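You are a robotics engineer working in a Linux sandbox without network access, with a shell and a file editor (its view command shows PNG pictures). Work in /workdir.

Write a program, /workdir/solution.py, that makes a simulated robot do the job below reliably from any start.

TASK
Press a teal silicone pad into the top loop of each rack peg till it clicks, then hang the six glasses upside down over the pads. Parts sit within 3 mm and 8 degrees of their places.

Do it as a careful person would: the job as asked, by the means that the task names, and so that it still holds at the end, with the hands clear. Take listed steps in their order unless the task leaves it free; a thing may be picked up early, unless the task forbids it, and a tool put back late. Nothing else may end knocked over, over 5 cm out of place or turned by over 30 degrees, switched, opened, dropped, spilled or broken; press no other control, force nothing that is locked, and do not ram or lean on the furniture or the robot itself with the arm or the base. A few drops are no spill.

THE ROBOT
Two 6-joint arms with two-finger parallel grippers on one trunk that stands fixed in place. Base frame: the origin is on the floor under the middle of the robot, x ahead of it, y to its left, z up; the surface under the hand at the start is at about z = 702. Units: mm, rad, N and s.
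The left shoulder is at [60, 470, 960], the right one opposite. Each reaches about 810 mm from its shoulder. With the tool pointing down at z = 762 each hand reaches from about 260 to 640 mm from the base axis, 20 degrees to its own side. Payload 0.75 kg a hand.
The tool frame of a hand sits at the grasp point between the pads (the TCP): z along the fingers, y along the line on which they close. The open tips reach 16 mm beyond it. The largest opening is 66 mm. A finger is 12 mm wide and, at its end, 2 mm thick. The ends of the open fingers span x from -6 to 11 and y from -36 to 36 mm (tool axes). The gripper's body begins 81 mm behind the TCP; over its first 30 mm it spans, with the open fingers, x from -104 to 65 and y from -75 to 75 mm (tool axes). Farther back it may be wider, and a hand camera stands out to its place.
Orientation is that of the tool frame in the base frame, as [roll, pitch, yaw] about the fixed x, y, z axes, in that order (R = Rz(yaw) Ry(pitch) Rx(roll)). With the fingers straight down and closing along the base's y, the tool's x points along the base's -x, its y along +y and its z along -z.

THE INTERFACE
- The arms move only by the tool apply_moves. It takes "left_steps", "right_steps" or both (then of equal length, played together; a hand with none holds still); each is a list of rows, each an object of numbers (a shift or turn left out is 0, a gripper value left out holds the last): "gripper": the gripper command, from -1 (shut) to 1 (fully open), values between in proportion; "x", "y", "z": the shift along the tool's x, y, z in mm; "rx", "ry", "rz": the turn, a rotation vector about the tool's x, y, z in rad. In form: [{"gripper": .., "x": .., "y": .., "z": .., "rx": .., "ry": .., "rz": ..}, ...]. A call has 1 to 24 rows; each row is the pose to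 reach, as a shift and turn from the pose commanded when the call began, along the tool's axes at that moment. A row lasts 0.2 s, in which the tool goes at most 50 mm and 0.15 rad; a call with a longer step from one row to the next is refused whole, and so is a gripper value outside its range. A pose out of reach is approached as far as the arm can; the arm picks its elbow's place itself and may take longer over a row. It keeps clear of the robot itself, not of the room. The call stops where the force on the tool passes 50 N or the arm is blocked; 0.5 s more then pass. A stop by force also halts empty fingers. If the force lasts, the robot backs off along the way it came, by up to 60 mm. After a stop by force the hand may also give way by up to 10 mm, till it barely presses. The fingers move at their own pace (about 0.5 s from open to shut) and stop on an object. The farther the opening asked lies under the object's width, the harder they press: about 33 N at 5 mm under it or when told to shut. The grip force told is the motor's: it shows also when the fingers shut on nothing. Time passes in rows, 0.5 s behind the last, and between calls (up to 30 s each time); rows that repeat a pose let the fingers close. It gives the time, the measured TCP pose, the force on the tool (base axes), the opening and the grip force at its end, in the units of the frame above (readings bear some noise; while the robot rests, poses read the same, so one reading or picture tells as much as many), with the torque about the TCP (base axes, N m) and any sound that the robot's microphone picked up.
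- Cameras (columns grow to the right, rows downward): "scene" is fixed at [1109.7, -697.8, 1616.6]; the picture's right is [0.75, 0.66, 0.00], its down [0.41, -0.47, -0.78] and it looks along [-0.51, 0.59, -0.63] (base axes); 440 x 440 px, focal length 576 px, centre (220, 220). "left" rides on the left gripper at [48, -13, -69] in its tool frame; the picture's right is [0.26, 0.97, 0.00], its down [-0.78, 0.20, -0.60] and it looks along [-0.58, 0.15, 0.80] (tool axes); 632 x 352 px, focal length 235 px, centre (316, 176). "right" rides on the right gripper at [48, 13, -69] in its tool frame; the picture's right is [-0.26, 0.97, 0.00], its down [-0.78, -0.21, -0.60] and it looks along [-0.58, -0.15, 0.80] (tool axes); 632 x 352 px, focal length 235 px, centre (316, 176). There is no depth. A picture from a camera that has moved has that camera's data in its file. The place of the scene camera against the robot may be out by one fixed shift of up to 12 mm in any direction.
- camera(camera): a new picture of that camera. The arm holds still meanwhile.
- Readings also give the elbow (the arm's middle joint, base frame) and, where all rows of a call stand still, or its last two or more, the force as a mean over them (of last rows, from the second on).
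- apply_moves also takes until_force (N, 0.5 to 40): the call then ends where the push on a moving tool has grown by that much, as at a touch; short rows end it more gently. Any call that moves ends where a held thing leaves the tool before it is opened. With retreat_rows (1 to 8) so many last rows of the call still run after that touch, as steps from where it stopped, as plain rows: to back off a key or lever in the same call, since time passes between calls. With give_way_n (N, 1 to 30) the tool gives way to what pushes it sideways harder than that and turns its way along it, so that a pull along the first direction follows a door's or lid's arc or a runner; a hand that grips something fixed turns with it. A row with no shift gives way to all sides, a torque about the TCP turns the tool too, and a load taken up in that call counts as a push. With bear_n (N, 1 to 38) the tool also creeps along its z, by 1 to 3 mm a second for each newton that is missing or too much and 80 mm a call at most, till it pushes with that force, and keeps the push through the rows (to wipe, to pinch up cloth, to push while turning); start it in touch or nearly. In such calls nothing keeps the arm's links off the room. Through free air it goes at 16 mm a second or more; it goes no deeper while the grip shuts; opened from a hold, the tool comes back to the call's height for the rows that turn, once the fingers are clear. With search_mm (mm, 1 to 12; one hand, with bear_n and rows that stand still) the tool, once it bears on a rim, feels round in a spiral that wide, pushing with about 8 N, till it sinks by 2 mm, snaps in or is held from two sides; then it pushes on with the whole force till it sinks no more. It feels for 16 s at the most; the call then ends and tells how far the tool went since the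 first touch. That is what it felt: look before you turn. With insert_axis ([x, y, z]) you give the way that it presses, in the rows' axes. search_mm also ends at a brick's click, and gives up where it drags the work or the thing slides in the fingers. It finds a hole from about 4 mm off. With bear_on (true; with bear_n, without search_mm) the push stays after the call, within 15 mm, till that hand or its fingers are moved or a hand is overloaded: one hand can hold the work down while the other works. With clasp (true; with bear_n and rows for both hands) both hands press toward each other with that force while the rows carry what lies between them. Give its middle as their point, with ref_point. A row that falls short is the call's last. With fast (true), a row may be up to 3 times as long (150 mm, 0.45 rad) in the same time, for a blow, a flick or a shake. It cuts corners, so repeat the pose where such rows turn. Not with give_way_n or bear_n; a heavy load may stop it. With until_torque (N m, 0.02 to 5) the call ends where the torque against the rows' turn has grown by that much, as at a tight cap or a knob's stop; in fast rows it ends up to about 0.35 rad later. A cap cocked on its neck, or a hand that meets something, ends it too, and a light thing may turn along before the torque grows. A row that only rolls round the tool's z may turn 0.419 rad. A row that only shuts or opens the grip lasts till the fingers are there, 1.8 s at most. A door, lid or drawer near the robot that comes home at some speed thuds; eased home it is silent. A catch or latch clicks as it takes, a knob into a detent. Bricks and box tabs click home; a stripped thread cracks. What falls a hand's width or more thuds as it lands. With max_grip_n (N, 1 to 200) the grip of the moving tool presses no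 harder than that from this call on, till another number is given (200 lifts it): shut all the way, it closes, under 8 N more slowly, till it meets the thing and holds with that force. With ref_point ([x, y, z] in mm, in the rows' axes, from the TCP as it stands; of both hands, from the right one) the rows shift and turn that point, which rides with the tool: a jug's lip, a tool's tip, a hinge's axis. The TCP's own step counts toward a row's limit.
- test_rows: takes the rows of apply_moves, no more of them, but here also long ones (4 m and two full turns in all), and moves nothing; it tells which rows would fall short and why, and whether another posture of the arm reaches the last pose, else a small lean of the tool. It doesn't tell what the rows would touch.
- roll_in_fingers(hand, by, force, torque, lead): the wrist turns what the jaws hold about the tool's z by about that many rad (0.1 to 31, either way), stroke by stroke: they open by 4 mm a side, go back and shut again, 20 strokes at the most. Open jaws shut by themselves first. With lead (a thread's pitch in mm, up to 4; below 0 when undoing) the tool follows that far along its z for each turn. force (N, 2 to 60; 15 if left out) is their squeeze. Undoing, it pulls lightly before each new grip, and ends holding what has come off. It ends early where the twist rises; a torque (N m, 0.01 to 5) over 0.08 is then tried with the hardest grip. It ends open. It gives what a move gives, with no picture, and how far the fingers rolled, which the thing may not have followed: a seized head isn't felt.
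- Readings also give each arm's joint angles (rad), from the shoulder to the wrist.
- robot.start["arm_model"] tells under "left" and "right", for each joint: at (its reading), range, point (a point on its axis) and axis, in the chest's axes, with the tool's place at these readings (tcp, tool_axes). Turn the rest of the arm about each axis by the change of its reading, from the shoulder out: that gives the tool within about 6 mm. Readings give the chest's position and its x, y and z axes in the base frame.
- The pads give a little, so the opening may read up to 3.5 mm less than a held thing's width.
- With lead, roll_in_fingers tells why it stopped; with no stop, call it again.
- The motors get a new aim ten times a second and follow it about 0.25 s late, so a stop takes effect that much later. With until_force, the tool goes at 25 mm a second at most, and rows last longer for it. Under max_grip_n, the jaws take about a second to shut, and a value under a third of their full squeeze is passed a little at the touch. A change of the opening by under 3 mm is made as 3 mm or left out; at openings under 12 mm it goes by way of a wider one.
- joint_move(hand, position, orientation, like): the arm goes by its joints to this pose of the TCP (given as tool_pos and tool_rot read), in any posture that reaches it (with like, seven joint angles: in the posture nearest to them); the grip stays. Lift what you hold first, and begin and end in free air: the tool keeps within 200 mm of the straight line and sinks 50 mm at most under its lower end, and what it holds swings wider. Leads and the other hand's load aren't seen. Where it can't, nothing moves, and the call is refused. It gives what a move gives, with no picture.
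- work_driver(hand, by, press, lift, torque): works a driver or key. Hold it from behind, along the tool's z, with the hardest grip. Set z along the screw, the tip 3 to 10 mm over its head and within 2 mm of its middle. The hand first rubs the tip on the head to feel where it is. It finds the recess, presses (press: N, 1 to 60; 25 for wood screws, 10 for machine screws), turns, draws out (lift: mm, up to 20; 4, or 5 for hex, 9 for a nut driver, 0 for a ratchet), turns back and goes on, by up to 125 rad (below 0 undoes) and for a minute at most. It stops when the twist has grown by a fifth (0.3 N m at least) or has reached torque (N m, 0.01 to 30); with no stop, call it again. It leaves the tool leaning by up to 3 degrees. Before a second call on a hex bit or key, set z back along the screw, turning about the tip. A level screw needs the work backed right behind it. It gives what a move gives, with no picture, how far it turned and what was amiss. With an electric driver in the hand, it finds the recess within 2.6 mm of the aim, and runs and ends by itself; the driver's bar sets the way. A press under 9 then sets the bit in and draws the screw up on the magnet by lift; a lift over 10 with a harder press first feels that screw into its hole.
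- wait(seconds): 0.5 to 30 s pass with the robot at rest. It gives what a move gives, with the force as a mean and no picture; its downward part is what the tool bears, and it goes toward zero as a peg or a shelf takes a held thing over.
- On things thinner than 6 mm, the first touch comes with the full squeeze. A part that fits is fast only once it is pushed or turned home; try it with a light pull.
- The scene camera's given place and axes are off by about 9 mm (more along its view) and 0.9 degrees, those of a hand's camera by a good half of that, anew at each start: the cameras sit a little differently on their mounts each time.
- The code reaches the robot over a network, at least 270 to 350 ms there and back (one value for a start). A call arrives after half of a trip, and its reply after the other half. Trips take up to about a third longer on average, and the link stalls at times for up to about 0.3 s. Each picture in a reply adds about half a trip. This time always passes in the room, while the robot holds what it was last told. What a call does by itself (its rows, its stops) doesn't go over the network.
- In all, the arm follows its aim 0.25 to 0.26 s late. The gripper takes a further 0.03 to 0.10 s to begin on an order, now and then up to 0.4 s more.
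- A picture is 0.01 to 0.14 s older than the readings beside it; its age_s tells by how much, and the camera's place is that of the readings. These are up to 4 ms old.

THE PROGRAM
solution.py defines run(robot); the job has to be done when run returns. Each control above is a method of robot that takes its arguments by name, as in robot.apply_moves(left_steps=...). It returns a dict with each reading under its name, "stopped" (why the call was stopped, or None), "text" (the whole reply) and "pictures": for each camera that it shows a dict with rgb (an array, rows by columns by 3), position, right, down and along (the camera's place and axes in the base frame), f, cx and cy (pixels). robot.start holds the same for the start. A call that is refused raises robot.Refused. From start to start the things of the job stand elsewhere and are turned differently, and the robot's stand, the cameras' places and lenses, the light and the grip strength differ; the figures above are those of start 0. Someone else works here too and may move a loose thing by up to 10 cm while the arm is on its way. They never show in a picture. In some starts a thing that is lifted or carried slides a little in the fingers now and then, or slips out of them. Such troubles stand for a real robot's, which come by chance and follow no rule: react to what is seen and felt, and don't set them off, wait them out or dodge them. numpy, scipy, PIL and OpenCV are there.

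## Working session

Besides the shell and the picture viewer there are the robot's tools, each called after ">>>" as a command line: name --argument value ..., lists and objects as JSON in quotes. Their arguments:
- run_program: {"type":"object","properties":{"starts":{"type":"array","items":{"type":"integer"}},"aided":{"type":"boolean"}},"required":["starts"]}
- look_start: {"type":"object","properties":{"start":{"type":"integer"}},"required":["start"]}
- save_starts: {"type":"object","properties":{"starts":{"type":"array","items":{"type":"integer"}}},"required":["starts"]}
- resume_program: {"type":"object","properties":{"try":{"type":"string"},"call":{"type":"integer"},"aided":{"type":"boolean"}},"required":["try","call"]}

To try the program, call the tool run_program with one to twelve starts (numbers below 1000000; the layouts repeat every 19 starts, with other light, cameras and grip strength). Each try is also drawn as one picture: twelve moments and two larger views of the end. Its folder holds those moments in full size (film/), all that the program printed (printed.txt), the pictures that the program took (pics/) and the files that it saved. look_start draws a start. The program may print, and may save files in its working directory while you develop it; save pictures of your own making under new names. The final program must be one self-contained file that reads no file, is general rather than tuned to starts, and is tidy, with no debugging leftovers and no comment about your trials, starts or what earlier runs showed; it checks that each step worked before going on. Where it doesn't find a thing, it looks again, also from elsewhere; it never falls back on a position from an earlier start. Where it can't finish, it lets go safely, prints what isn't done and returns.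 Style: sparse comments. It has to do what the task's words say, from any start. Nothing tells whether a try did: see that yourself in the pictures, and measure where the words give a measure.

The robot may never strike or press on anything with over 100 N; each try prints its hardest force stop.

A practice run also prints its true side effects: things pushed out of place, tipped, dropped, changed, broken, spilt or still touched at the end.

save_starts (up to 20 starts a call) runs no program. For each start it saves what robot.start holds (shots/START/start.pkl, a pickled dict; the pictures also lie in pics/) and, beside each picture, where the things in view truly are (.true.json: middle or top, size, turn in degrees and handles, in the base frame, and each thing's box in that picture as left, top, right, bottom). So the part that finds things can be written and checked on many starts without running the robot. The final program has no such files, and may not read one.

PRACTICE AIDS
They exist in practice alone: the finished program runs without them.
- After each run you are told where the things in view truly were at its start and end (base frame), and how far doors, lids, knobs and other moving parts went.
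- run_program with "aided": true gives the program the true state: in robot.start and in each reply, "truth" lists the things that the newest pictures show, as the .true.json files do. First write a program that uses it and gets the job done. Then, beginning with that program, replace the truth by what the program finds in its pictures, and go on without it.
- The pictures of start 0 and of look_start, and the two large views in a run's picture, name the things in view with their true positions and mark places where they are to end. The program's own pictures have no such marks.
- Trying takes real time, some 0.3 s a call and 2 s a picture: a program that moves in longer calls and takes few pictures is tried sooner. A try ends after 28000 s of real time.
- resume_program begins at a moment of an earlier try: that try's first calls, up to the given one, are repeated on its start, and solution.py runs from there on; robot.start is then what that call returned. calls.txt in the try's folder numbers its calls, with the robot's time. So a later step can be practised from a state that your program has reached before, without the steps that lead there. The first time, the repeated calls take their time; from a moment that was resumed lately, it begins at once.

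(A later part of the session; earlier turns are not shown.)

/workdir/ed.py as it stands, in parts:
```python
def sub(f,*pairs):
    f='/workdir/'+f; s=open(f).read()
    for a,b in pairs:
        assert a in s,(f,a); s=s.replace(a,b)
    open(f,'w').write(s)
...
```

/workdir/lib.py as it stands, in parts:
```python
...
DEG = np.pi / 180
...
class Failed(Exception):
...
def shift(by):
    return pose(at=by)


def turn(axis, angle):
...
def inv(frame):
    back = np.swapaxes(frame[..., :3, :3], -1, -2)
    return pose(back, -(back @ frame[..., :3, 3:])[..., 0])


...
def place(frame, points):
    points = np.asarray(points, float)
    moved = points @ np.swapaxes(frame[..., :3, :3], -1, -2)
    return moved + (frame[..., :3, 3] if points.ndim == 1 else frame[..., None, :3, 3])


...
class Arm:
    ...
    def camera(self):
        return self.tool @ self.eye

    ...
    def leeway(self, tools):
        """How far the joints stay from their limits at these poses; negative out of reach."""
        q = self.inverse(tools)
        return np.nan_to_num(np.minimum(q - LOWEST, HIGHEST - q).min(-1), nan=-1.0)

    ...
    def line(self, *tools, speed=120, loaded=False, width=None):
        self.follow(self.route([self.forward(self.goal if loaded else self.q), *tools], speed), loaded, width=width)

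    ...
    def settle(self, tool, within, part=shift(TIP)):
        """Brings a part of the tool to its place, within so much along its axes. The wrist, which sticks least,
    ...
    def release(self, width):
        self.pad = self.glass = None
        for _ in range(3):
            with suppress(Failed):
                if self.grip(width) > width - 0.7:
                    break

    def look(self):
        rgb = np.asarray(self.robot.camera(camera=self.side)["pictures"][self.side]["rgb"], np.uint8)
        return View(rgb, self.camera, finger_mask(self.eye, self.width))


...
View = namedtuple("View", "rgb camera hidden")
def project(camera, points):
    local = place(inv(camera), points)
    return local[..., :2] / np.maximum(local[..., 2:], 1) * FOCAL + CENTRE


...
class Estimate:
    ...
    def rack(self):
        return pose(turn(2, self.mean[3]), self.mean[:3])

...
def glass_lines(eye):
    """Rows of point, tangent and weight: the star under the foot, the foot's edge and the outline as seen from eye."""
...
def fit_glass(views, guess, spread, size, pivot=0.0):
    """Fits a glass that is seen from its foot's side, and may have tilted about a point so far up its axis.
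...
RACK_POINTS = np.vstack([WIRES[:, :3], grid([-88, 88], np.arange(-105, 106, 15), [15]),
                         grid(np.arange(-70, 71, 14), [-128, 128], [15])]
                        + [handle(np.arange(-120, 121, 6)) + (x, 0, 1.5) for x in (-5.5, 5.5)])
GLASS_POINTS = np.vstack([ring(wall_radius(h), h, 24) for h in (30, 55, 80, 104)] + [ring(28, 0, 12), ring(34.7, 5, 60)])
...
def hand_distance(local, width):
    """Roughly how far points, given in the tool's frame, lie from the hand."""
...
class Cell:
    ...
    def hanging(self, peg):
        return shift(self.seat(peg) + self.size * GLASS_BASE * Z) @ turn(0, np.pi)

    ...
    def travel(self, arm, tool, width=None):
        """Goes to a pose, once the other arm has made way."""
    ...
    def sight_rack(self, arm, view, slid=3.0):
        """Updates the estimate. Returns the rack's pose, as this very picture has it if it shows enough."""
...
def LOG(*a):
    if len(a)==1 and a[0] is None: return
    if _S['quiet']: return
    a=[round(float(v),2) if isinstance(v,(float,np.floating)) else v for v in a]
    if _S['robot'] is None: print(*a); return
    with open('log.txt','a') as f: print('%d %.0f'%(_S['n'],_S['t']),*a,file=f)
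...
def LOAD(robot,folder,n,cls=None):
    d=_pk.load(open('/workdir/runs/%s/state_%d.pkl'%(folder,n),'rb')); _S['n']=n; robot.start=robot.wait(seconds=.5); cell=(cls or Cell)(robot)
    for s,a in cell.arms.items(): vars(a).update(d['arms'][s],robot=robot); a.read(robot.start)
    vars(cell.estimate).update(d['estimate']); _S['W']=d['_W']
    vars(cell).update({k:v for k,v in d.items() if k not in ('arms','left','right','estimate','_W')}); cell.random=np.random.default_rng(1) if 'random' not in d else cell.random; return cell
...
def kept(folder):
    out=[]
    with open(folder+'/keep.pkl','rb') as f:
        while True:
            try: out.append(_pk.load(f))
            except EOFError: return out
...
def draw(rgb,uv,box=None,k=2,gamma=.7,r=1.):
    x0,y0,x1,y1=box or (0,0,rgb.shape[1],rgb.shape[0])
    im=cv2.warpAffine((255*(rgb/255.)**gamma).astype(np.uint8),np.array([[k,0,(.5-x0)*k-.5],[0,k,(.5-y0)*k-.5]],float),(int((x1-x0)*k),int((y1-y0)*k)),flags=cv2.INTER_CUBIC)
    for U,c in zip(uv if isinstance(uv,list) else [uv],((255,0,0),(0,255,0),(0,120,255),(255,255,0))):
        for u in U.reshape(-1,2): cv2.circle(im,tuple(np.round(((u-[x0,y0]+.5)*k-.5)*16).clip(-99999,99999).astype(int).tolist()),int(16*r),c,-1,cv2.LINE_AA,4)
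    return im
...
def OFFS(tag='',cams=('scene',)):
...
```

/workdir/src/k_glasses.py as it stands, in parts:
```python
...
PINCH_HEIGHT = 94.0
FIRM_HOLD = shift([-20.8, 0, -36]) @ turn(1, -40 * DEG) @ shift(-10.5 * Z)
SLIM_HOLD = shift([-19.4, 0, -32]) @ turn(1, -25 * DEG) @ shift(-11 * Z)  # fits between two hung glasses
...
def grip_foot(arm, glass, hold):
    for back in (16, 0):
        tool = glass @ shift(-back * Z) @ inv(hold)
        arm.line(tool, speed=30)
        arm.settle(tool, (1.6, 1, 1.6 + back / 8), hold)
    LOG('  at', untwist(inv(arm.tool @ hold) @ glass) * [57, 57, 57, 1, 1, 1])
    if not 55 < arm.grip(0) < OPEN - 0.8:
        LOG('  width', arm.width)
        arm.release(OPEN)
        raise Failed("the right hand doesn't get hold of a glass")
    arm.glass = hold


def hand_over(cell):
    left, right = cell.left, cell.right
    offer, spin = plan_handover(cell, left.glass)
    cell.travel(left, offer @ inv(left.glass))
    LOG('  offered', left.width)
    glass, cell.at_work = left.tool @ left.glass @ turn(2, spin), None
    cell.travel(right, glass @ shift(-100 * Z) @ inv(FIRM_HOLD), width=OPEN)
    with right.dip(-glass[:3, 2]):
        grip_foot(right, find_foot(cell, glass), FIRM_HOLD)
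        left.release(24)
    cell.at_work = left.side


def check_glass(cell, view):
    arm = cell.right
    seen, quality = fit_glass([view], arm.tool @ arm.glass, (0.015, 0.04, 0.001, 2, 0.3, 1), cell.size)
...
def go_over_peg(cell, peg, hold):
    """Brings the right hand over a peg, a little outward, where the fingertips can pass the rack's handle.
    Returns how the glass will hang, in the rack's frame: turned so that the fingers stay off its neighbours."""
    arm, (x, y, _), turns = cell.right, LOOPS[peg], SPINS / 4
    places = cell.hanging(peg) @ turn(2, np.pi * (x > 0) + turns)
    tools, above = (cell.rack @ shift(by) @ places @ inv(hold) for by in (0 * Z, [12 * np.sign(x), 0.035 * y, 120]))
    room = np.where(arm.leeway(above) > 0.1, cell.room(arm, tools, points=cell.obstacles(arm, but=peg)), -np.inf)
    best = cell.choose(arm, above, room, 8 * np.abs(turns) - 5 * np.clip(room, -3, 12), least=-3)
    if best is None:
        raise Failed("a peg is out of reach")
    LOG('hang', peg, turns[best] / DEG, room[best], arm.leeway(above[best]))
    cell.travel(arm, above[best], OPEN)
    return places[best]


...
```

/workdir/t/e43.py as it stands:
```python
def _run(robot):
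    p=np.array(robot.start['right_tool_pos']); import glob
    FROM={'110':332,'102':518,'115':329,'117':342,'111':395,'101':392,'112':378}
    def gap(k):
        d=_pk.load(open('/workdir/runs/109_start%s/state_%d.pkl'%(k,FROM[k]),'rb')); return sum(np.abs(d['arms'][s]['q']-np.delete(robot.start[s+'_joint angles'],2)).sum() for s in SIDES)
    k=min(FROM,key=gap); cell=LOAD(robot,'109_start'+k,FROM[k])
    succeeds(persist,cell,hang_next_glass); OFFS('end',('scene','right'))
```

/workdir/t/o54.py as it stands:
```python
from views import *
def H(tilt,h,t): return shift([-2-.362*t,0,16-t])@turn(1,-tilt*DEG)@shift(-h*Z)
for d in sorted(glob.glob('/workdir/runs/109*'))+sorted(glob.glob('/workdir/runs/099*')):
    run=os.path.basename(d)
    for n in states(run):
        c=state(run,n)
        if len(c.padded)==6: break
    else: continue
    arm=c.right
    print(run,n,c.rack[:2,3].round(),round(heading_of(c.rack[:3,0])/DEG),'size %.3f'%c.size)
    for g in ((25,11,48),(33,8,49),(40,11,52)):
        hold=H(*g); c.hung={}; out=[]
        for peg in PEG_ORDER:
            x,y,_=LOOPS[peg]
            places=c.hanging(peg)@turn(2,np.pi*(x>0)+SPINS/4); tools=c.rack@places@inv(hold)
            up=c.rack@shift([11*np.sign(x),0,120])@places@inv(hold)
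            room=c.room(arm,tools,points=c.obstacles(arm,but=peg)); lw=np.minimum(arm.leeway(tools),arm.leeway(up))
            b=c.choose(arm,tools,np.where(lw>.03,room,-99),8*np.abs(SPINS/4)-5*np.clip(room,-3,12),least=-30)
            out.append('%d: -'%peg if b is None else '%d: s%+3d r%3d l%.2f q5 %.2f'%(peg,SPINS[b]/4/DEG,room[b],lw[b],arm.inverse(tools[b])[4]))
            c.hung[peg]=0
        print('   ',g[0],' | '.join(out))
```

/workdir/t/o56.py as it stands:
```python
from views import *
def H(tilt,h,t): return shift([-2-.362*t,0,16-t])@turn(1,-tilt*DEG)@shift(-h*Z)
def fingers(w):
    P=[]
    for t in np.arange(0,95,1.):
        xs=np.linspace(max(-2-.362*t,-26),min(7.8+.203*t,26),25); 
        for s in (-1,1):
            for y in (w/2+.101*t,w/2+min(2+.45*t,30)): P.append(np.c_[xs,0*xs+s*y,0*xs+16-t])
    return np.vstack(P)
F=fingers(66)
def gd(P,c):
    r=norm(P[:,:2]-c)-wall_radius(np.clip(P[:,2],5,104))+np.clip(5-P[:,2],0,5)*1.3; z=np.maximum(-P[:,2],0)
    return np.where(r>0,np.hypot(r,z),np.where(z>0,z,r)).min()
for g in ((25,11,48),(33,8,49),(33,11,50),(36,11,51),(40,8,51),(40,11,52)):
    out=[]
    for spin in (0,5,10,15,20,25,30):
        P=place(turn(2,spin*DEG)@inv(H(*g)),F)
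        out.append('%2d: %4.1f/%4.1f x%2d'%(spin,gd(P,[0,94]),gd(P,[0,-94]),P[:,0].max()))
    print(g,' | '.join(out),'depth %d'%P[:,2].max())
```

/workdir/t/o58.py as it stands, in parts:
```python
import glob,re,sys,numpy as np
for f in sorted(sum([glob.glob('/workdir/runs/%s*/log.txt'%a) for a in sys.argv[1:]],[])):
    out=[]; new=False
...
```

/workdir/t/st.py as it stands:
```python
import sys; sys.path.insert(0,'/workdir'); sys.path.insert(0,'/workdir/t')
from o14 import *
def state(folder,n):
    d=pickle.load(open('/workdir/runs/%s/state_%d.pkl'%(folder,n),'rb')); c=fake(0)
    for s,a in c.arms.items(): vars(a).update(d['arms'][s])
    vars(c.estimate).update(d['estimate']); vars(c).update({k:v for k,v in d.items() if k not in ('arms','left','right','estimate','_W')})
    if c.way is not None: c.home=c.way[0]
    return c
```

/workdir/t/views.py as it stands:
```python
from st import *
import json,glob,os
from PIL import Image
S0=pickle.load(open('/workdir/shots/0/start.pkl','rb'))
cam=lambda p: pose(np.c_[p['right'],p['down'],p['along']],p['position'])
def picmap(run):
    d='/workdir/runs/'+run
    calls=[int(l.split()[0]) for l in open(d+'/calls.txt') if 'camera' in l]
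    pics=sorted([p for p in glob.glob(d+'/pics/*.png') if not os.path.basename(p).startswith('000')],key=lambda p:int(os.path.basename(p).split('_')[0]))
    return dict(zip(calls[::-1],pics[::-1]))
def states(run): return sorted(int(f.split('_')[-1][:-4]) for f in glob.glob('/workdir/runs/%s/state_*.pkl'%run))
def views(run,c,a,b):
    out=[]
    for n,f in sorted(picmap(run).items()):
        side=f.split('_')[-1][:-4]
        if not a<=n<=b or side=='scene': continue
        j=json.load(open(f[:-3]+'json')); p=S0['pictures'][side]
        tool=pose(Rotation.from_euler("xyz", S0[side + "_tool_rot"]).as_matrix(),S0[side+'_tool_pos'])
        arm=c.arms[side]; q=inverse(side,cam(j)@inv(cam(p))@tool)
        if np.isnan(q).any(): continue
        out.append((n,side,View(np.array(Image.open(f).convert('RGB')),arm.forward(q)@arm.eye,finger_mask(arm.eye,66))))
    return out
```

```bash
cd /workdir && ./L 117 | grep -E "held|true [0-9]|!|FAILED|hang |TRUEOFF" | cut -c1-125 | head -70
```

```text
356 766 hang 1 -2.5 20.11 0.49
361 787 held [-0.24 4.22 0. -0.51 -0.18 -1.25] 0.51 62.6
361 787 true 175.32 embossed [440.0, -213.0, 968.0] est-true [2.81 0.29 1.01] tilt 175 yaw -31.0
367 799 held [-0.11 2.74 0. 0.31 -0.18 -1.14] 0.59 62.6
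367 799 TRUEOFF 1 [0.99 -2.01] err [-0.19 0.26] tilt 180 rack [(392.0, -156.0, -130.0)]
376 815 TRUEOFF 1 [-0.6 -0.8] err [0.21 0.59] tilt 180 rack [(392.0, -156.0, -130.0)]
404 884 ! stopped in row 1 (right hand): the held thing left the tool; the commanded pose is now the measured one thud
406 889 hang 4 2.5 20.1 0.65
411 907 held [-0.7 -1.22 0. 0.63 0.2 0.79] 0.08 0.0
411 907 FAILED a glass has left the right hand
459 1007 hang 4 0.0 14.54 0.76
466 1027 TRUEOFF 4 [0.63 0.78] err None tilt 180 rack [(392.0, -156.0, -130.0)]
497 1099 hang 4 2.5 20.07 0.66
502 1114 held [0.35 2.53 -0. -0.63 0.19 -0.77] 0.59 61.3
502 1114 true 177.85 embossed [328.0, -116.0, 971.0] est-true [0.43 -2.87 0.86] tilt 176 yaw -157.0
508 1127 held [1.12 1.09 -0.04 -0.06 0.35 -0.41] 0.55 61.3
508 1127 TRUEOFF 4 [-1.56 2.75] err [0.79 -0.65] tilt 177 rack [(392.0, -156.0, -130.0)]
514 1138 TRUEOFF 4 [-2.01 -2.23] err [-0.31 0.62] tilt 180 rack [(392.0, -156.0, -130.0)]
521 1150 held [-0.28 -0.24 0.01 -0.69 0.51 0.78] 0.58 61.8
528 1162 TRUEOFF 4 [0.67 0.74] err [-0.42 -0.29] tilt 180 rack [(392.0, -156.0, -130.0)]
560 1240 hang 0 30.0 4.66 0.56
566 1265 held [0.9 -0.29 -0.02 -0.08 0.03 0.16] 0.48 61.3
566 1265 true 179.65 embossed [501.0, -138.0, 967.0] est-true [5.94 -2.84 1.26] tilt 172 yaw 180.0
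571 1276 held [1.43 -0.52 -0.03 0.22 0.3 -0.09] 0.46 61.0
571 1276 TRUEOFF 0 [-3.27 3.05] err [3.52 -1.3 ] tilt 174 rack [(392.0, -156.0, -130.0)]
577 1287 TRUEOFF 0 [-0.23 -2.22] err [-0.42 0.33] tilt 180 rack [(392.0, -156.0, -130.0)]
582 1297 held [0.12 -0.18 0.01 0.63 0.77 -0.23] 0.5 62.4
591 1312 TRUEOFF 0 [1.17 2.57] err [0.01 -1.04] tilt 180 rack [(391.0, -156.0, -130.0)]
597 1323 held [0.3 -0.31 -0.01 0.97 0.8 0.05] 0.53 62.4
603 1333 TRUEOFF 0 [0.94 0.35] err [-0.07 -0.05] tilt 180 rack [(391.0, -155.0, -130.0)]
633 1409 hang 2 -30.0 3.35 0.34
638 1429 held [-0.67 3.8 0.02 0.17 0.43 -0.29] 0.5 62.4
638 1429 true 175.86 embossed [379.0, -287.0, 969.0] est-true [3.09 -0.14 1.09] tilt 174 yaw -92.0
644 1442 held [-0.65 8.59 -0.02 -1.72 0.58 -0.47] 0.49 62.4
644 1442 TRUEOFF 2 [0. 0.] err [0.84 0.51] tilt 180 rack [(391.0, -155.0, -130.0)]
651 1454 TRUEOFF 2 [0.16 0.99] err [0.29 -0.11] tilt 180 rack [(391.0, -155.0, -130.0)]
698 1564 hang 3 -30.0 4.27 0.68
702 1578 held [0.95 -0.82 -0.01 -0.31 0.31 -0.23] 0.59 61.0
702 1578 true 177.53 embossed [389.0, -40.0, 975.0] est-true [-0.22 -2.42 1.22] tilt 175 yaw -51.0
707 1588 held [0.93 -1.06 -0.02 -0.46 0.39 -0.4 ] 0.49 61.0
707 1588 TRUEOFF 3 [-2.8 1.48] err [3.27 -0.11] tilt 176 rack [(391.0, -155.0, -130.0)]
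713 1600 TRUEOFF 3 [-0.16 -0.99] err [0.03 0.15] tilt 180 rack [(391.0, -155.0, -130.0)]
715 1606 FAILED a glass wasn't found
769 1726 hang 5 23.75 3.69 0.69
775 1744 TRUEOFF 5 [0.89 0.46] err None tilt 180 rack [(391.0, -155.0, -130.0)]
777 1750 FAILED a glass lies where no hand can get at it
824 1853 hang 5 23.75 3.68 0.69
830 1872 TRUEOFF 5 [0.89 0.46] err None tilt 180 rack [(391.0, -155.0, -130.0)]
832 1877 FAILED a glass lies where no hand can get at it
879 1980 hang 5 23.75 3.69 0.69
885 1998 TRUEOFF 5 [0.89 0.46] err None tilt 180 rack [(391.0, -155.0, -130.0)]
887 2004 FAILED a glass lies where no hand can get at it
934 2108 hang 5 23.75 3.73 0.69
940 2127 TRUEOFF 5 [0.89 0.46] err None tilt 180 rack [(391.0, -155.0, -130.0)]
942 2132 FAILED a glass lies where no hand can get at it
989 2236 hang 5 23.75 3.73 0.69
995 2254 TRUEOFF 5 [0.89 0.46] err None tilt 180 rack [(391.0, -155.0, -130.0)]
997 2260 FAILED a glass lies where no hand can get at it
1044 2363 hang 5 23.75 3.76 0.69
1050 2381 TRUEOFF 5 [0.89 0.46] err None tilt 180 rack [(391.0, -155.0, -130.0)]
1052 2386 FAILED a glass lies where no hand can get at it
```

```bash
cd /workdir && ./L 117 | awk '$1>=378 && $1<=411' | cut -c1-170; grep -n -E "^(39[89]|40[0-6]) " runs/117_start115/calls.txt | cut -c1-150; ./P 117_start115 395-412
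```

```text
378 821 nudged [0.11 -0.3 ]
378 821 glass [420.5 170.5 714.26] left lean 4.01
381 829 rim [420.5 170.5 714.26] [(([0.25, -0.5 , -1.41]), 0.46)]
381 829 true embossed [418.0, 177.0, 764.0] est-true [0.32 -1.57 -1.41] tilt 0 yaw 144.0
383 832 rim [420.75 170. 712.84] [(([-0.5 , 0.25, 0. ]), 0.36)]
385 835 rim [420.75 170. 712.84] [(([-0.5 , 0.25, 0. ]), 0.31)]
389 844 pinch 2.7
389 844 handover 320.0 120.0 170 80.0 15.0 0.34 [0.16 0.71 2.18 1.6 1.78 1.83] [1.28 0.88 1.34 -2.02 0.61 0.67]
392 858 offered 2.7
396 868 foot 100 [-0.79 -0.52 -0.05 5.46 -1.29 -5.44] 0.58
398 870 foot 70 [-1.03 -0.75 0.18 1.51 3.72 3.85] 0.6
400 874 foot 35 [1.1 -1.28 -0.02 -2.42 -0.24 2.33] 0.62
402 880 at [0.15 -0.21 -0.15 -0.65 -0.26 -0.38]
404 884 ! stopped in row 1 (right hand): the held thing left the tool; the commanded pose is now the measured one thud
406 889 hang 4 2.5 20.1 0.65
411 907 held [-0.7 -1.22 0. 0.63 0.2 0.79] 0.08 0.0
411 907 FAILED a glass has left the right hand
398:398 870.9 s camera
399:399 874.0 s apply_moves
400:400 874.3 s camera
401:401 877.5 s apply_moves
402:402 879.8 s apply_moves
403:403 881.8 s apply_moves
404:404 884.0 s apply_moves
405:405 885.6 s apply_moves
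406:406 888.7 s apply_moves
/workdir/runs/117_start115/pics/448_right.png /workdir/runs/117_start115/pics/450_right.png /workdir/runs/117_start115/pics/452_right.png /workdir/runs/117_start115/pics/464_right.png
```

```bash
cd /workdir && cat > t/e44.py <<'EOF'
def _run(robot):
    cell=LOAD(robot,'109_start115',329); arm=cell.right
    bar=cell.size*np.array([0,-88.,198.2])
    holds=shift(bar)@turn(0,np.pi)@turn(2,np.array([90,-90])*DEG)
    hold=holds[np.argmax(arm.leeway(cell.rack@holds))]
    cell.travel(arm,cell.rack@hold@shift(-45*Z),width=24)
    grip=cell.sight_rack(arm,arm.look())@hold
    out=[]
    for t in range(4,86,3):
        T=grip@shift([0,0,t-16]); arm.line(T,speed=40); arm.settle(T,(1.5,1,.8))
        w=arm.grip(0); out.append((round(16-(inv(arm.tool)@grip)[2,3],1),w)); arm.grip(20)
    LOG('PROFILE',[(float(a),b) for a,b in out])
    arm.line(grip@shift(-45*Z))
EOF
python build.py t/e44.py; for r in 110 111 112 113 114; do ./L $r | grep TRIAL | awk '{print $4,$5,$6,"yaw",$10,"w",$12,$13,"dx",$20,"lost",$23}' ; done | sort | awk '{k=$1 $2 $3; if(k!=p) printf "\n%s ",k; p=k; printf "y%s:%s>%s/%s ",$5,$7,$8,$12}'
```

```text
(25,11,48) y134:63.6>63.6/5 y144:65.0>64.8/11 y149:64.6>64.6/11 y157:63.3>63.3/5 y169:64.2>64.2/11 
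(35,13,50) y141:64.0>62.8/5 y157:63.4>63.4/5 y161:62.8>62.7/5 y169:64.3>64.3/6.5 y174:63.4>63.4/11 
(35,20,55) y139:61.6>61.6/11 y150:63.4>63.4/11 y160:61.9>61.9/6.5 y166:63.4>63.4/6.5 y175:61.9>61.9/5 
(45,15,52) y139:62.8>62.8/3.5 y149:63.4>63.4/5 y154:62.8>62.8/5 y161:62.8>62.8/5 y172:63.1>63.1/5 
25/11/48spin-10 y61.6:1.17>lost/ 
25/11/48spin-12 y62.1:up>7.19/60.1 
25/11/48spin-15 y62.5:-0.17>lost/ 
25/11/48spin-17 y62.1:up>7.39/49.4 
25/11/48spin-20 y62.5:3.18>lost/ 
25/11/48spin-5 y61.3:3.23>lost/ 
25/11/48spin0 y62.1:up>8.0/60.4 y62.5:-0.11>lost/ y62.5:up>7.64/49.9 
25/11/48spin10 y63.8:2.8>lost/ 
25/11/48spin12 y61.6:up>6.76/60.1 
25/11/48spin13 y62.4:up>8.12/61.0 
25/11/48spin15 y61.3:2.71>lost/ 
25/11/48spin20 y62.2:2.57>lost/ 
25/11/48spin24 y64.0:up>9.68/21.8 
25/11/48spin4 y63.0:up>8.22/60.4 
25/11/48spin5 y61.8:2.62>lost/ 
25/11/48spin8 y63.0:up>11.77/23.8 
```

>>> resume_program --try "109_start115" --call 329 --aided true

```text
start 115: the program ran to its end; ended at 920 s after 124 calls; force stops 0; side effects: drip tray was pushed out of place; picture: runs/118_start115/film.png
truly, at the start (base frame, mm): embossed glass middle [371.0, 392.0, 764.0], turned 136.0 degrees; embossed glass middle [561.0, 312.0, 764.0], turned 93.0 degrees; embossed glass middle [418.0, 177.0, 764.0], turned 144.0 degrees; embossed glass middle [552.0, 142.0, 764.0], turned 24.0 degrees; embossed glass middle [695.0, 306.0, 764.0], turned 107.0 degrees; embossed glass middle [699.0, 152.0, 764.0], turned 84.0 degrees; silicone pad middle [366.0, -76.0, 720.0], turned -110.0 degrees; silicone pad middle [368.0, -395.0, 720.0], turned 88.0 degrees; silicone pad middle [212.0, -242.0, 720.0], turned -22.0 degrees; silicone pad middle [454.0, -246.0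, 720.0], turned 103.0 degrees; silicone pad middle [386.0, -332.0, 720.0], turned -69.0 degrees; silicone pad middle [396.0, -205.0, 720.0], turned -6.0 degrees; glass rack middle [546.0, -65.0, 826.0], turned -91.0 degrees; drip tray middle [546.0, -65.0, 720.0], turned -91.0 degrees; folded paper middle [516.0, -364.0, 717.0], its own corners [[521.0, -301.0, 725.0], [505.0, -426.0, 712.0], [512.0, -427.0, 712.0], [526.0, -301.0, 725.0]], 100% lying open
truly, at the end (base frame, mm): embossed glass middle [371.0, 392.0, 764.0], turned 136.0 degrees; embossed glass middle [561.0, 312.0, 764.0], turned 93.0 degrees; embossed glass middle [418.0, 177.0, 764.0], turned 144.0 degrees; embossed glass middle [552.0, 142.0, 764.0], turned 24.0 degrees; embossed glass middle [695.0, 306.0, 764.0], turned 107.0 degrees; embossed glass middle [699.0, 152.0, 764.0], turned 84.0 degrees; silicone pad middle [337.0, -120.0, 882.0], turned -16.0 degrees; silicone pad middle [276.0, -191.0, 882.0], turned 127.0 degrees; silicone pad middle [374.0, -274.0, 882.0], turned -82.0 degrees; silicone pad middle [398.0, -48.0, 882.0], turned 13.0 degrees; silicone pad middle [434.0, -203.0, 882.0], turned -129.0 degrees; silicone pad middle [496.0, -131.0, 882.0], turned 124.0 degrees; glass rack middle [391.0, -155.0, 826.0], turned -130.0 degrees; drip tray middle [392.0, -155.0, 720.0], turned -130.0 degrees; folded paper middle [516.0, -364.0, 717.0], its own corners [[521.0, -301.0, 725.0], [505.0, -426.0, 712.0], [512.0, -427.0, 712.0], [526.0, -301.0, 725.0]], 100% lying open; folded paper middle [618.0, -305.0, 719.0], its own corners [[554.0, -357.0, 720.0], [652.0, -313.0, 712.0], [620.0, -271.0, 712.0], [551.0, -353.0, 720.0]], 100% lying open
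```

```bash
cd /workdir && ./L 118 | grep -v settle
```

```text
/workdir/runs/118_start115
452 918 PROFILE [(4.8, 9.2), (7.0, 9.2), (9.7, 9.2), (13.3, 7.3), (16.1, 6.5), (18.3, 6.2), (21.7, 5.7), (25.5, 4.9), (28.6, 4.3), (30.7, 3.8), (34.5, 3.0), (37.5, 2.4), 
```

```bash
cd /workdir && grep -a PROFILE runs/118*/log.txt; cat L
```

```text
452 918 PROFILE [(4.8, 9.2), (7.0, 9.2), (9.7, 9.2), (13.3, 7.3), (16.1, 6.5), (18.3, 6.2), (21.7, 5.7), (25.5, 4.9), (28.6, 4.3), (30.7, 3.8), (34.5, 3.0), (37.5, 2.4), (40.0, 1.9), (43.7, 1.1), (45.6, 0.8), (49.5, 0.0), (52.2, 0.0), (56.4, 0.0), (59.4, 0.0), (62.6, 0.0), (64.1, 0.0), (66.8, 0.0), (70.4, 0.0), (73.2, 0.0), (75.9, 0.0), (78.7, 0.0), (81.8, 0.0), (85.1, 0.0)]
#!/bin/bash
# L [run-prefix] : log without sightings
d=$(ls -d /workdir/runs/${1}* | tail -1); echo $d; grep -v ' sight \|SAVED' $d/log.txt | sed 's/  */ /g; s/\[ /[/g; s/array//g' | cut -c1-170; tail -3 $d/printed.txt
```

```bash
cd /workdir/t && sed -i 's/^for g in .*/for g in ((25,11,48),(25,17,50),(25,20,50),(28,20,51),(25,23,50)):/; s/for spin in (0,5,10,15,20,25,30)/for spin in (20,25,30,35,40,45)/' o56.py && python o56.py; sed -i 's/for g in ((25,11,48),(33,8,49),(40,11,52))/for g in ((25,20,50),)/; s/11\*np.sign/9*np.sign/; s/ q5 %.2f//; s/,arm.inverse(tools\[b\])\[4\]//; s/    print(run,n,c.rack.*//' o54.py; python o54.py | head -12
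```

```text
(25, 11, 48) 20:  0.3/ 3.9 x54 | 25: -1.4/ 6.8 x55 | 30: -3.2/10.3 x57 | 35: -3.8/14.4 x60 | 40: -2.9/18.9 x63 | 45: -1.3/23.7 x65 depth 47
(25, 17, 50) 20: -3.0/-2.1 x55 | 25: -4.6/ 1.0 x56 | 30: -6.2/ 5.1 x58 | 35: -6.2/ 9.7 x61 | 40: -4.7/14.8 x64 | 45: -3.0/20.1 x66 depth 54
(25, 20, 50) 20: -4.2/-3.0 x55 | 25: -5.8/-0.1 x56 | 30: -7.1/ 3.8 x58 | 35: -6.7/ 8.3 x61 | 40: -4.9/13.3 x64 | 45: -3.2/18.7 x66 depth 57
(28, 20, 51) 20: -3.8/-3.5 x57 | 25: -5.3/-0.7 x59 | 30: -6.7/ 3.1 x59 | 35: -6.6/ 7.6 x61 | 40: -5.1/12.6 x64 | 45: -4.0/17.8 x66 depth 56
(25, 23, 50) 20: -5.3/-3.8 x55 | 25: -7.1/-1.1 x56 | 30: -8.0/ 2.7 x58 | 35: -7.2/ 7.1 x61 | 40: -5.1/12.1 x64 | 45: -3.4/17.4 x66 depth 60
    25 1: s +5 r  4 l0.62 | 4: s -5 r  4 l0.57 | 0: s+29 r  3 l0.55 | 2: s-29 r  1 l0.54 | 3: s-27 r  2 l0.52 | 5: s+28 r  1 l0.71
    25 1: s +5 r  4 l0.70 | 4: s -5 r  4 l0.71 | 0: s+29 r  3 l0.49 | 2: s-29 r  2 l0.65 | 3: s-27 r  2 l0.49 | 5: s+28 r  1 l0.67
    25 1: s +5 r  4 l0.63 | 4: s -5 r  4 l0.67 | 0: s+29 r  3 l0.54 | 2: s-29 r  2 l0.53 | 3: s-27 r  2 l0.62 | 5: s+28 r  1 l0.79
    25 1: s +5 r  4 l0.60 | 4: s -5 r  4 l0.75 | 0: s+29 r  3 l0.47 | 2: s-29 r  2 l0.51 | 3: s-27 r  2 l0.64 | 5: s+28 r  1 l0.76
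    25 1: s +5 r  5 l0.60 | 4: s -5 r  4 l0.56 | 0: s+29 r  2 l0.55 | 2: s-29 r  0 l0.53 | 3: s-28 r  1 l0.49 | 5: s+29 r  0 l0.71
    25 1: s +5 r  4 l0.57 | 4: s -5 r  4 l0.71 | 0: s+29 r  3 l0.53 | 2: s-29 r  2 l0.48 | 3: s-27 r  2 l0.67 | 5: s+28 r  1 l0.77
    25 1: s +5 r  5 l0.61 | 4: s -5 r  4 l0.64 | 0: s+29 r  3 l0.55 | 2: s-29 r  1 l0.52 | 3: s-29 r  2 l0.56 | 5: s+29 r  1 l0.78
    25 1: s +5 r  4 l0.69 | 4: s -5 r  4 l0.76 | 0: s+29 r  3 l0.47 | 2: s-29 r  1 l0.59 | 3: s-27 r  2 l0.53 | 5: s+28 r  1 l0.69
    25 1: s +5 r  5 l0.54 | 4: s -5 r  4 l0.47 | 0: s+29 r  3 l0.55 | 2: s-29 r  1 l0.49 | 3: s-29 r  2 l0.40 | 5: s+29 r  1 l0.63
    25 1: s +5 r  4 l0.69 | 4: s -5 r  4 l0.70 | 0: s+29 r  3 l0.47 | 2: s-29 r  2 l0.59 | 3: s-27 r  2 l0.47 | 5: s+28 r  1 l0.61
    25 1: s +5 r  4 l0.58 | 4: s -5 r  4 l0.62 | 0: s+29 r  3 l0.55 | 2: s-29 r  1 l0.50 | 3: s-27 r  2 l0.58 | 5: s+29 r  1 l0.77
    25 1: s +5 r  4 l0.62 | 4: s -5 r  4 l0.58 | 0: s+29 r  3 l0.54 | 2: s-29 r  1 l0.54 | 3: s-27 r  2 l0.53 | 5: s+29 r  1 l0.72
```

```bash
cd /workdir/t && cat > o59.py <<'EOF'
from views import *
def H(tilt,h,t): return shift([-2-.362*t,0,16-t])@turn(1,-tilt*DEG)@shift(-h*Z)
c=state('109_start115',329); arm=c.right
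for g in ((25,11,48),(30,19,51),(33,20,51)):
  for peg in (1,0,2):
    out=[]
    for spin in ((0,) if peg==1 else (20,25,30,35,40)):
        T=c.hanging(peg)@turn(2,np.pi+spin*DEG*(1 if peg==0 else -1))@inv(H(*g)); o=[]
        for P in (c.size*RACK_POINTS,place(c.hanging(1),c.size*GLASS_POINTS))[:1+(peg!=1)]:
            L=place(inv(T),P); d=hand_distance(L,66); o.append('%d@z%d'%(d.min(),L[d.argmin(),2]))
        out.append('%d: '%spin+' '.join(o))
    print(g,peg,' | '.join(out))
EOF
python o59.py
```

```text
(25, 11, 48) 1 0: 14@z-53
(25, 11, 48) 0 20: 10@z-56 3@z-41 | 25: 5@z-51 4@z-42 | 30: 2@z-49 7@z-44 | 35: 0@z-47 10@z-45 | 40: -3@z-44 15@z-48
(25, 11, 48) 2 20: 7@z-47 1@z-40 | 25: 4@z-41 3@z-42 | 30: 0@z-38 6@z-43 | 35: 0@z-39 9@z-45 | 40: -2@z-40 14@z-48
(30, 19, 51) 1 0: 11@z-56
(30, 19, 51) 0 20: 12@z-62 -1@z-52 | 25: 7@z-61 0@z-54 | 30: 4@z-60 2@z-55 | 35: 2@z-58 6@z-58 | 40: 0@z-51 10@z-60
(30, 19, 51) 2 20: 10@z-53 -2@z-52 | 25: 5@z-51 -1@z-53 | 30: 2@z-50 1@z-55 | 35: 0@z-47 5@z-57 | 40: -2@z-48 9@z-59
(33, 20, 51) 1 0: 14@z-53
(33, 20, 51) 0 20: 14@z-59 -1@z-55 | 25: 10@z-59 0@z-56 | 30: 5@z-58 1@z-57 | 35: 2@z-57 4@z-59 | 40: 0@z-55 8@z-62
(33, 20, 51) 2 20: 12@z-51 -2@z-53 | 25: 7@z-50 -1@z-54 | 30: 2@z-48 0@z-56 | 35: 0@z-46 3@z-58 | 40: -2@z-47 7@z-61
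```

```bash
cd /workdir && cat > /tmp/e.py <<'EOF'
import sys; sys.path.insert(0,'/workdir')
from ed import *
f='src/k_glasses.py'
sub(f,('FIRM_HOLD = shift([-20.8, 0, -36]) @ turn(1, -40 * DEG) @ shift(-10.5 * Z)','FIRM_HOLD = shift([-20.5, 0, -35]) @ turn(1, -30 * DEG) @ shift(-19 * Z)'),
('[12 * np.sign(x), 0.035 * y, 120]','[9 * np.sign(x), 0.035 * y, 120]'),
('''    arm.glass = hold
''','''    LOG('  gripw', arm.width)
    arm.glass = hold
'''),
('''        left.release(24)
    cell.at_work = left.side
''','''        left.release(24)
    cell.at_work = left.side
    LOG('  taken', right.width)
    if right.width < 50:
        raise Failed("a glass has slipped between the hands")
'''))
EOF
python /tmp/e.py; python build.py; cd t; (python o52.py 0 > /tmp/a0 & python o52.py 1 > /tmp/a1; wait); cat /tmp/a0 /tmp/a1 | wc -l; cat /tmp/a0 /tmp/a1 | grep -E "EFF|reach|no " | cut -c1-150; cd ..; sed -i 's/succeeds(persist,cell,hang_next_glass);/\n    for _ in range(9):\n        if not succeeds(hang_next_glass,cell,0): cell.right.glass=cell.left.glass=None\n        if len(cell.hung)==6 or not cell.glasses: break\n   /' t/e43.py; cat t/e43.py | tail -5; python build.py t/e43.py
```

```text
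58
113 | 827 | 4 | 320 120 170 80 15 e0.32 | EFF0.37 | l g0.16 h366 n50 | r g0.10 h337 n29 | 2s
    
    for _ in range(9):
        if not succeeds(hang_next_glass,cell,0): cell.right.glass=cell.left.glass=None
        if len(cell.hung)==6 or not cell.glasses: break
    OFFS('end',('scene','right'))
```

>>> resume_program --try "109_start115" --call 329 --aided true

```text
start 115: the program ran to its end; ended at 1655 s after 437 calls; force stops 0; side effects: drip tray was pushed out of place; picture: runs/119_start115/film.png
truly, at the start (base frame, mm): embossed glass middle [371.0, 392.0, 764.0], turned 136.0 degrees; embossed glass middle [561.0, 312.0, 764.0], turned 93.0 degrees; embossed glass middle [418.0, 177.0, 764.0], turned 144.0 degrees; embossed glass middle [552.0, 142.0, 764.0], turned 24.0 degrees; embossed glass middle [695.0, 306.0, 764.0], turned 107.0 degrees; embossed glass middle [699.0, 152.0, 764.0], turned 84.0 degrees; silicone pad middle [366.0, -76.0, 720.0], turned -110.0 degrees; silicone pad middle [368.0, -395.0, 720.0], turned 88.0 degrees; silicone pad middle [212.0, -242.0, 720.0], turned -22.0 degrees; silicone pad middle [454.0, -246.0, 720.0], turned 103.0 degrees; silicone pad middle [386.0, -332.0, 720.0], turned -69.0 degrees; silicone pad middle [396.0, -205.0, 720.0], turned -6.0 degrees; glass rack middle [546.0, -65.0, 826.0], turned -91.0 degrees; drip tray middle [546.0, -65.0, 720.0], turned -91.0 degrees; folded paper middle [516.0, -364.0, 717.0], its own corners [[521.0, -301.0, 725.0], [505.0, -426.0, 712.0], [512.0, -427.0, 712.0], [526.0, -301.0, 725.0]], 100% lying open
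truly, at the end (base frame, mm): embossed glass middle [434.0, -204.0, 847.0], turned 144.0 degrees; embossed glass middle [497.0, -133.0, 847.0], turned -171.0 degrees; embossed glass middle [335.0, -121.0, 847.0], turned -21.0 degrees; embossed glass middle [373.0, -276.0, 847.0], turned 55.0 degrees; embossed glass middle [397.0, -49.0, 847.0], turned 91.0 degrees; embossed glass middle [277.0, -193.0, 847.0], turned 131.0 degrees; glass rack middle [391.0, -157.0, 826.0], turned -130.0 degrees; drip tray middle [390.0, -156.0, 720.0], turned -130.0 degrees; folded paper middle [516.0, -364.0, 717.0], its own corners [[521.0, -301.0, 725.0], [505.0, -426.0, 712.0], [512.0, -427.0, 712.0], [526.0, -301.0, 725.0]], 100% lying open
truly, parts that move: tea box flap turns from 0 (shut) to 160 (open) degrees: 127.9 at the start, 127.9 to 127.9 on the way, 127.9 at the end; left table drawer slides from 0 (shut) to 440 (open) mm: 0 at the start, 0 to 0 on the way, 0 at the end
```

>>> resume_program --try "109_start110" --call 332 --aided true

```text
start 110: the program ran to its end; ended at 1628 s after 424 calls; force stops 0; side effects: drip tray was pushed out of place; picture: runs/120_start110/film.png
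truly, at the start (base frame, mm): embossed glass middle [374.0, 353.0, 750.0], turned -90.0 degrees; embossed glass middle [483.0, 402.0, 750.0], turned -63.0 degrees; embossed glass middle [394.0, 201.0, 750.0], turned -129.0 degrees; embossed glass middle [548.0, 200.0, 750.0], turned 7.0 degrees; embossed glass middle [626.0, 347.0, 750.0], turned -157.0 degrees; embossed glass middle [653.0, 201.0, 750.0], turned 111.0 degrees; silicone pad middle [564.0, -206.0, 706.0], turned 81.0 degrees; silicone pad middle [450.0, -174.0, 706.0], turned -151.0 degrees; silicone pad middle [317.0, -108.0, 706.0], turned -65.0 degrees; silicone pad middle [446.0, -9.0, 706.0], turned 32.0 degrees; silicone pad middle [486.0, -283.0, 706.0], turned 22.0 degrees; silicone pad middle [542.0, -272.0, 706.0], turned 96.0 degrees
truly, at the end (base frame, mm): embossed glass middle [427.0, -263.0, 833.0], turned 54.0 degrees; embossed glass middle [485.0, -188.0, 833.0], turned 177.0 degrees; embossed glass middle [315.0, -202.0, 833.0], turned -99.0 degrees; embossed glass middle [383.0, -346.0, 833.0], turned -66.0 degrees; embossed glass middle [359.0, -118.0, 833.0], turned -77.0 degrees; embossed glass middle [272.0, -285.0, 833.0], turned 30.0 degrees; glass rack middle [376.0, -225.0, 812.0], turned -118.0 degrees; drip tray middle [375.0, -224.0, 706.0], turned -118.0 degrees
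truly, parts that move: bottle flip cap turns from 0 (shut) to 150 (open) degrees: 139.4 at the start, 139.4 to 139.4 on the way, 139.4 at the end
```

```bash
cd /workdir && cat > G <<'EOF'
#!/bin/bash
# G run : glass handling in short
./L $1 | awk '/gripw/{printf "%s ", "g" $4} /taken/{printf "t%s ",$4} /hang /{printf "[%s p%s] ",$1,$4} /held/{gsub(/[][]/,""); printf "h%+.0f/%+.0f/%+.0f/%s q%s ",$5,$7,$9,$11,$10} /true [0-9]/{gsub(/[][]/,""); printf "e%.0f,%.0f ",$10,$11} /TRUEOFF/{gsub(/[][]/,""); printf "O%.1f(%.1f) ",sqrt($5*$5+$6*$6),sqrt($8*$8+$9*$9)} /nudged/{print ""} / ! |FAILED|OFFS/{print ""; print substr($0,1,150)}'
EOF
chmod +x G; ./G 119; ./G 120
```

```text
g64.5 t64.5 [354 p1] h+3/+1/-1/64.5 q0.54 e2,0 h-2/+1/-11/64.5 q0.54 O2.0(0.4) O1.4(0.3) g64.0 h-0/+2/-0/64.0 q0.52 O1.4(0.4) 
g63.7 t63.7 [408 p4] h-6/+2/-0/63.7 q0.56 e-3,-1 h-8/+4/-0/63.7 q0.59 O2.0(1.2) O3.2(0.3) g63.5 h-1/+0/+0/63.5 q0.58 O1.4(0.8) 
g63.7 t63.7 [468 p0] h+1/+1/+1/63.7 q0.46 e3,2 h+0/+1/+1/63.7 q0.52 O2.0(0.9) O3.6(1.2) g63.7 h-0/+1/-0/63.7 q0.54 O1.4(0.3) g64.3 h-1/+2/-0/64.3 q0.47 O2.0(1.0) 
g63.5 t63.5 [548 p2] h+4/-1/-2/63.5 q0.41 e4,1 h-1/-0/-12/63.5 q0.45 O2.8(1.5) O2.2(0.3) g62.9 h-0/-0/-0/62.9 q0.54 O1.4(0.8) g64.0 h-0/+2/+0/64.0 q0.5 O0.0(0.2) 
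g63.7 t63.5 [624 p3] h+0/+0/-0/63.7 q0.59 e1,-2 h+0/+0/-0/63.7 q0.55 O3.2(1.6) O3.0(0.6) g63.2 h-0/+0/+0/63.2 q0.51 O1.4(1.0) 
g62.9 t62.1 [707 p5] h-1/-1/-2/62.1 q0.45 e-1,-0 h-1/-1/-3/61.8 q0.57 O3.6(1.0) O2.0(0.8) g62.4 h+0/+1/+0/62.4 q0.55 O1.4(1.0) g62.9 h-0/+1/-1/62.9 q0.55 O1.4(0.7) g62.4 h+0/+0/+1/62.4 q0.57 O1.0(0.3) 

766 1653 OFFS end [391.0, -157.0, 826.0] -130.0 0 mean [-0.97 0.05] [[1, 0], [-1, 1], [-1, 0], [-2, 0], [-3, 0], [0, 1]] 180
g63.0 t62.2 [362 p1] h-1/+0/-1/62.2 q0.56 e0,2 h-1/-0/-1/61.9 q0.54 O1.0(0.6) O1.4(0.6) 
g62.8 t62.8 [409 p4] h-0/-0/-0/62.8 q0.65 e2,-1 h-1/+0/-0/62.8 q0.62 O2.2(0.9) O0.0(0.7) 
g63.1 t63.1 [457 p0] h+0/-0/-0/63.1 q0.48 e2,2 h+0/-1/-0/63.1 q0.52 O3.6(0.7) O5.0(0.9) g63.2 h-1/+0/+0/63.2 q0.53 O2.8(0.3) g63.4 h-1/+1/-1/63.4 q0.5 O4.2(0.8) g63.7 h-1/+1/-1/63.7 q0.51 O4.5(1.1) g63.1 h-1/+0/-1/63.1 q0.5 O7.1(0.2) g62.9 h-1/-0/+0/62.9 q0.5 O6.7(0.7) 
g62.4 t62.4 [593 p2] h-1/+2/-0/62.4 q0.56 e-0,1 h-1/+1/-0/62.3 q0.51 O3.6(1.3) O4.5(1.0) g61.8 h-1/+1/+1/61.8 q0.46 O2.2(0.3) g62.2 h-1/+1/-1/62.2 q0.48 O1.0(0.4) 
g63.4 t63.4 [658 p3] h+0/+1/+1/63.4 q0.63 e3,0 h+0/+1/+0/63.4 q0.57 O2.2(1.4) O3.0(0.5) g63.6 h-0/+1/-1/63.6 q0.55 O0.0(0.7) 
g62.6 t62.6 [724 p5] h+0/-2/+0/61.2 q0.55 e3,-1 h-0/-2/-0/61.2 q0.6 O5.0(1.0) O3.6(0.3) g62.5 h-1/+1/-1/62.5 q0.54 O1.4(1.1) 

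756 1626 OFFS end [376.0, -225.0, 812.0] -118.0 0 mean [1.49 -0.88] [[14, -2], [-1, 0], [0, -1], [-3, -1], [-1, 0], [1, 0]] 179
```

```bash
cd /workdir && ./L 120 | awk '$1>=457 && $1<=612' | grep -E "hang|down|drop|TRUEOFF|nudged|hung|settle" | cut -c1-130; ./L 119 | grep -E "hang|down|drop|TRUEOFF" | cut -c1-110 | awk '/hang/{n=0} {n++} n<=5'
```

```text
457 1008 hang 0 31.25 3.89 0.65
467 1038 down [0.42 2.71 2.74] -3.0 [-1.6 -1.6 6.6]
468 1038 TRUEOFF 0 [3.08 -1.88] err [-0.45 0.48] tilt 179 rack [(380.0, -230.0, -123.0)]
473 1046 drop [0.34 -0.37 -1.73] [0.06 0.09]
476 1051 hung [-0.38 -0.08 -0.63] [-0.41 0.14] 0.54 off [4.02 -0.95]
476 1051 TRUEOFF 0 [4.89 -1.04] err [-0.87 0.09] tilt 180 rack [(377.0, -228.0, -122.0)]
491 1078 drop [2.39 -0.38 -1.73] [1.56 -0.39]
494 1082 hung [-0.73 1.25 0.01] [-0.34 0.29] 0.54 off [2.76 -1.26]
494 1082 TRUEOFF 0 [2.65 -0.98] err [0.1 -0.28] tilt 180 rack [(375.0, -226.0, -121.0)]
508 1107 settle 7 [0.3 0.32 0.25]
508 1107 drop [2.63 -1.34 -2.06] [2.94 -1.02]
511 1112 hung [-1.56 0.83 -0.24] [-0.51 0.16] 0.54 off [3.46 -0.91]
511 1112 TRUEOFF 0 [3.98 -1.46] err [-0.52 0.56] tilt 180 rack [(372.0, -224.0, -120.0)]
530 1144 settle 9 [-0.83 0.76 -0.1 ]
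530 1144 drop [3.82 -2.23 -1.68] [3. -1.47]
533 1149 hung [-2.48 1.96 0.03] [-0.49 0.1 ] 0.55 off [4.2 -1.23]
533 1149 TRUEOFF 0 [4.47 -0.14] err [-0.27 -1.09] tilt 180 rack [(368.0, -222.0, -118.0)]
547 1174 settle 8 [0.6 -0.03 0.52]
547 1174 drop [2.4 -2.05 -2.32] [3. -2.08]
550 1179 hung [-1.69 0.61 -0.21] [-0.47 0.16] 0.54 off [6.45 -2.45]
550 1179 TRUEOFF 0 [6.64 -2.44] err [-0.19 -0.01] tilt 180 rack [(363.0, -219.0, -116.0)]
562 1200 drop [2.87 -3.61 -1.5 ] [3. -3.]
565 1205 hung [-4. 0.35 0.61] [-0.25 0.22] 0.54 off [6.05 -0.53]
565 1205 TRUEOFF 0 [6.71 -0.2 ] err [-0.66 -0.32] tilt 180 rack [(357.0, -217.0, -114.0)]
567 1211 nudged [-30.63 30.76]
593 1271 hang 2 -30.0 1.8 0.44
602 1296 down [1.07 -0.47 1.43] -3.0 [1.9 -1. 11.6]
603 1296 TRUEOFF 2 [2.95 2.08] err [-0.42 -1.25] tilt 180 rack [(367.0, -220.0, -118.0)]
608 1306 drop [2.85 -2.99 -2.07] [3. -3.]
611 1310 hung [-2.94 -2.95 0.87] [0.33 0.56] 0.53 off [-1.83 3.02]
611 1310 TRUEOFF 2 [-2.09 3.95] err [0.26 -0.93] tilt 180 rack [(366.0, -220.0, -118.0)]
354 762 hang 1 3.75 11.75 0.66
363 790 down [1.45 1.53 2.65] -3.0 [1. -0.3 8.3]
364 790 TRUEOFF 1 [1.44 -1.39] err [-0.27 -0.27] tilt 179 rack [(392.0, -156.0, -130.0)]
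368 797 drop [0.92 -0.33 -1.9 ] [0.8 0.2]
371 802 TRUEOFF 1 [-0.04 1.41] err [0.21 0.16] tilt 180 rack [(392.0, -156.0, -130.0)]
408 887 hang 4 -5.0 11.34 0.81
418 918 down [1.19 -0.05 1.69] -3.0 [-0.4 -1. 7.2]
419 918 TRUEOFF 4 [-1.66 1.12] err [1.19 -0.21] tilt 177 rack [(392.0, -156.0, -130.0)]
426 930 drop [1.2 0.65 -1.92] [0.79 0.44]
429 936 TRUEOFF 4 [-2.52 -1.91] err [0.14 0.29] tilt 180 rack [(392.0, -156.0, -130.0)]
468 1026 hang 0 31.25 3.88 0.55
479 1065 down [1.84 0.03 2.74] -1.0 [-0.2 -0.9 4.6]
480 1065 TRUEOFF 0 [1.89 0.66] err [0.44 -0.83] tilt 180 rack [(391.0, -155.0, -130.0)]
486 1075 drop [-0.79 0. -1.81] [-0.08 -0.38]
489 1080 TRUEOFF 0 [3.49 -0.89] err [-1.17 0.36] tilt 180 rack [(389.0, -154.0, -129.0)]
548 1199 hang 2 -30.0 1.8 0.5
558 1230 down [0.58 0.58 2.61] -3.0 [1.4 -1.5 10.6]
559 1230 TRUEOFF 2 [2.22 1.75] err [0.97 -1.11] tilt 176 rack [(386.0, -152.0, -129.0)]
564 1239 drop [1.1 -1.21 -1.96] [1.41 -0.6 ]
567 1243 TRUEOFF 2 [2.11 0.74] err [-0.24 -0.13] tilt 180 rack [(384.0, -150.0, -130.0)]
624 1361 hang 3 -31.25 3.3 0.65
632 1385 down [0.97 1.26 2.83] -1.0 [0.6 1.6 3.6]
633 1385 TRUEOFF 3 [1.43 2.82] err [1.27 -0.94] tilt 179 rack [(383.0, -150.0, -130.0)]
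640 1397 drop [0.97 0.76 -1.67] [1.48 0.2 ]
643 1402 TRUEOFF 3 [2.97 -0.42] err [0. 0.6] tilt 180 rack [(386.0, -151.0, -131.0)]
707 1540 hang 5 30.0 1.79 0.6
718 1572 down [0.48 1.25 1.11] -5.0 [-1.8 3.4 13.7]
719 1572 TRUEOFF 5 [2.19 2.86] err [0.29 -0.92] tilt 178 rack [(388.0, -154.0, -132.0)]
725 1583 drop [2.58 0.75 -1.83] [3. 0.32]
728 1588 TRUEOFF 5 [0.65 -1.89] err [0.58 -0.56] tilt 180 rack [(390.0, -156.0, -131.0)]
```

```bash
cd /workdir/t && cat > o60.py <<'EOF'
from views import *
K=[k for r in sys.argv[1:] for k in kept(glob.glob('/workdir/runs/%s*'%r)[0]) if k['tag']=='ingrip']
ims=[]
for k in K:
    v=View(*k['view'])
    if place(inv(k['guess']),v.camera[:3,3])[2]<-48: continue
    g,q=fit_glass([v],k['guess'],k['spread'],k['size'])
    L=glass_lines(place(inv(g),v.camera[:3,3])/k['size'])[:,:3]*k['size']
    im=draw(v.rgb,[project(inv(g)@v.camera,L)[::2]],(60,60,572,352),1.2,r=.8); cv2.putText(im,'%d q%.2f'%(k['n'],q),(5,15),0,.5,(255,255,0)); ims.append(im)
ims=ims[:6]; Image.fromarray(np.vstack([np.hstack(ims[i:i+2]) for i in range(0,6,2)])).save('/tmp/a.png')
EOF
python o60.py 119
```

```text
(no output)
```

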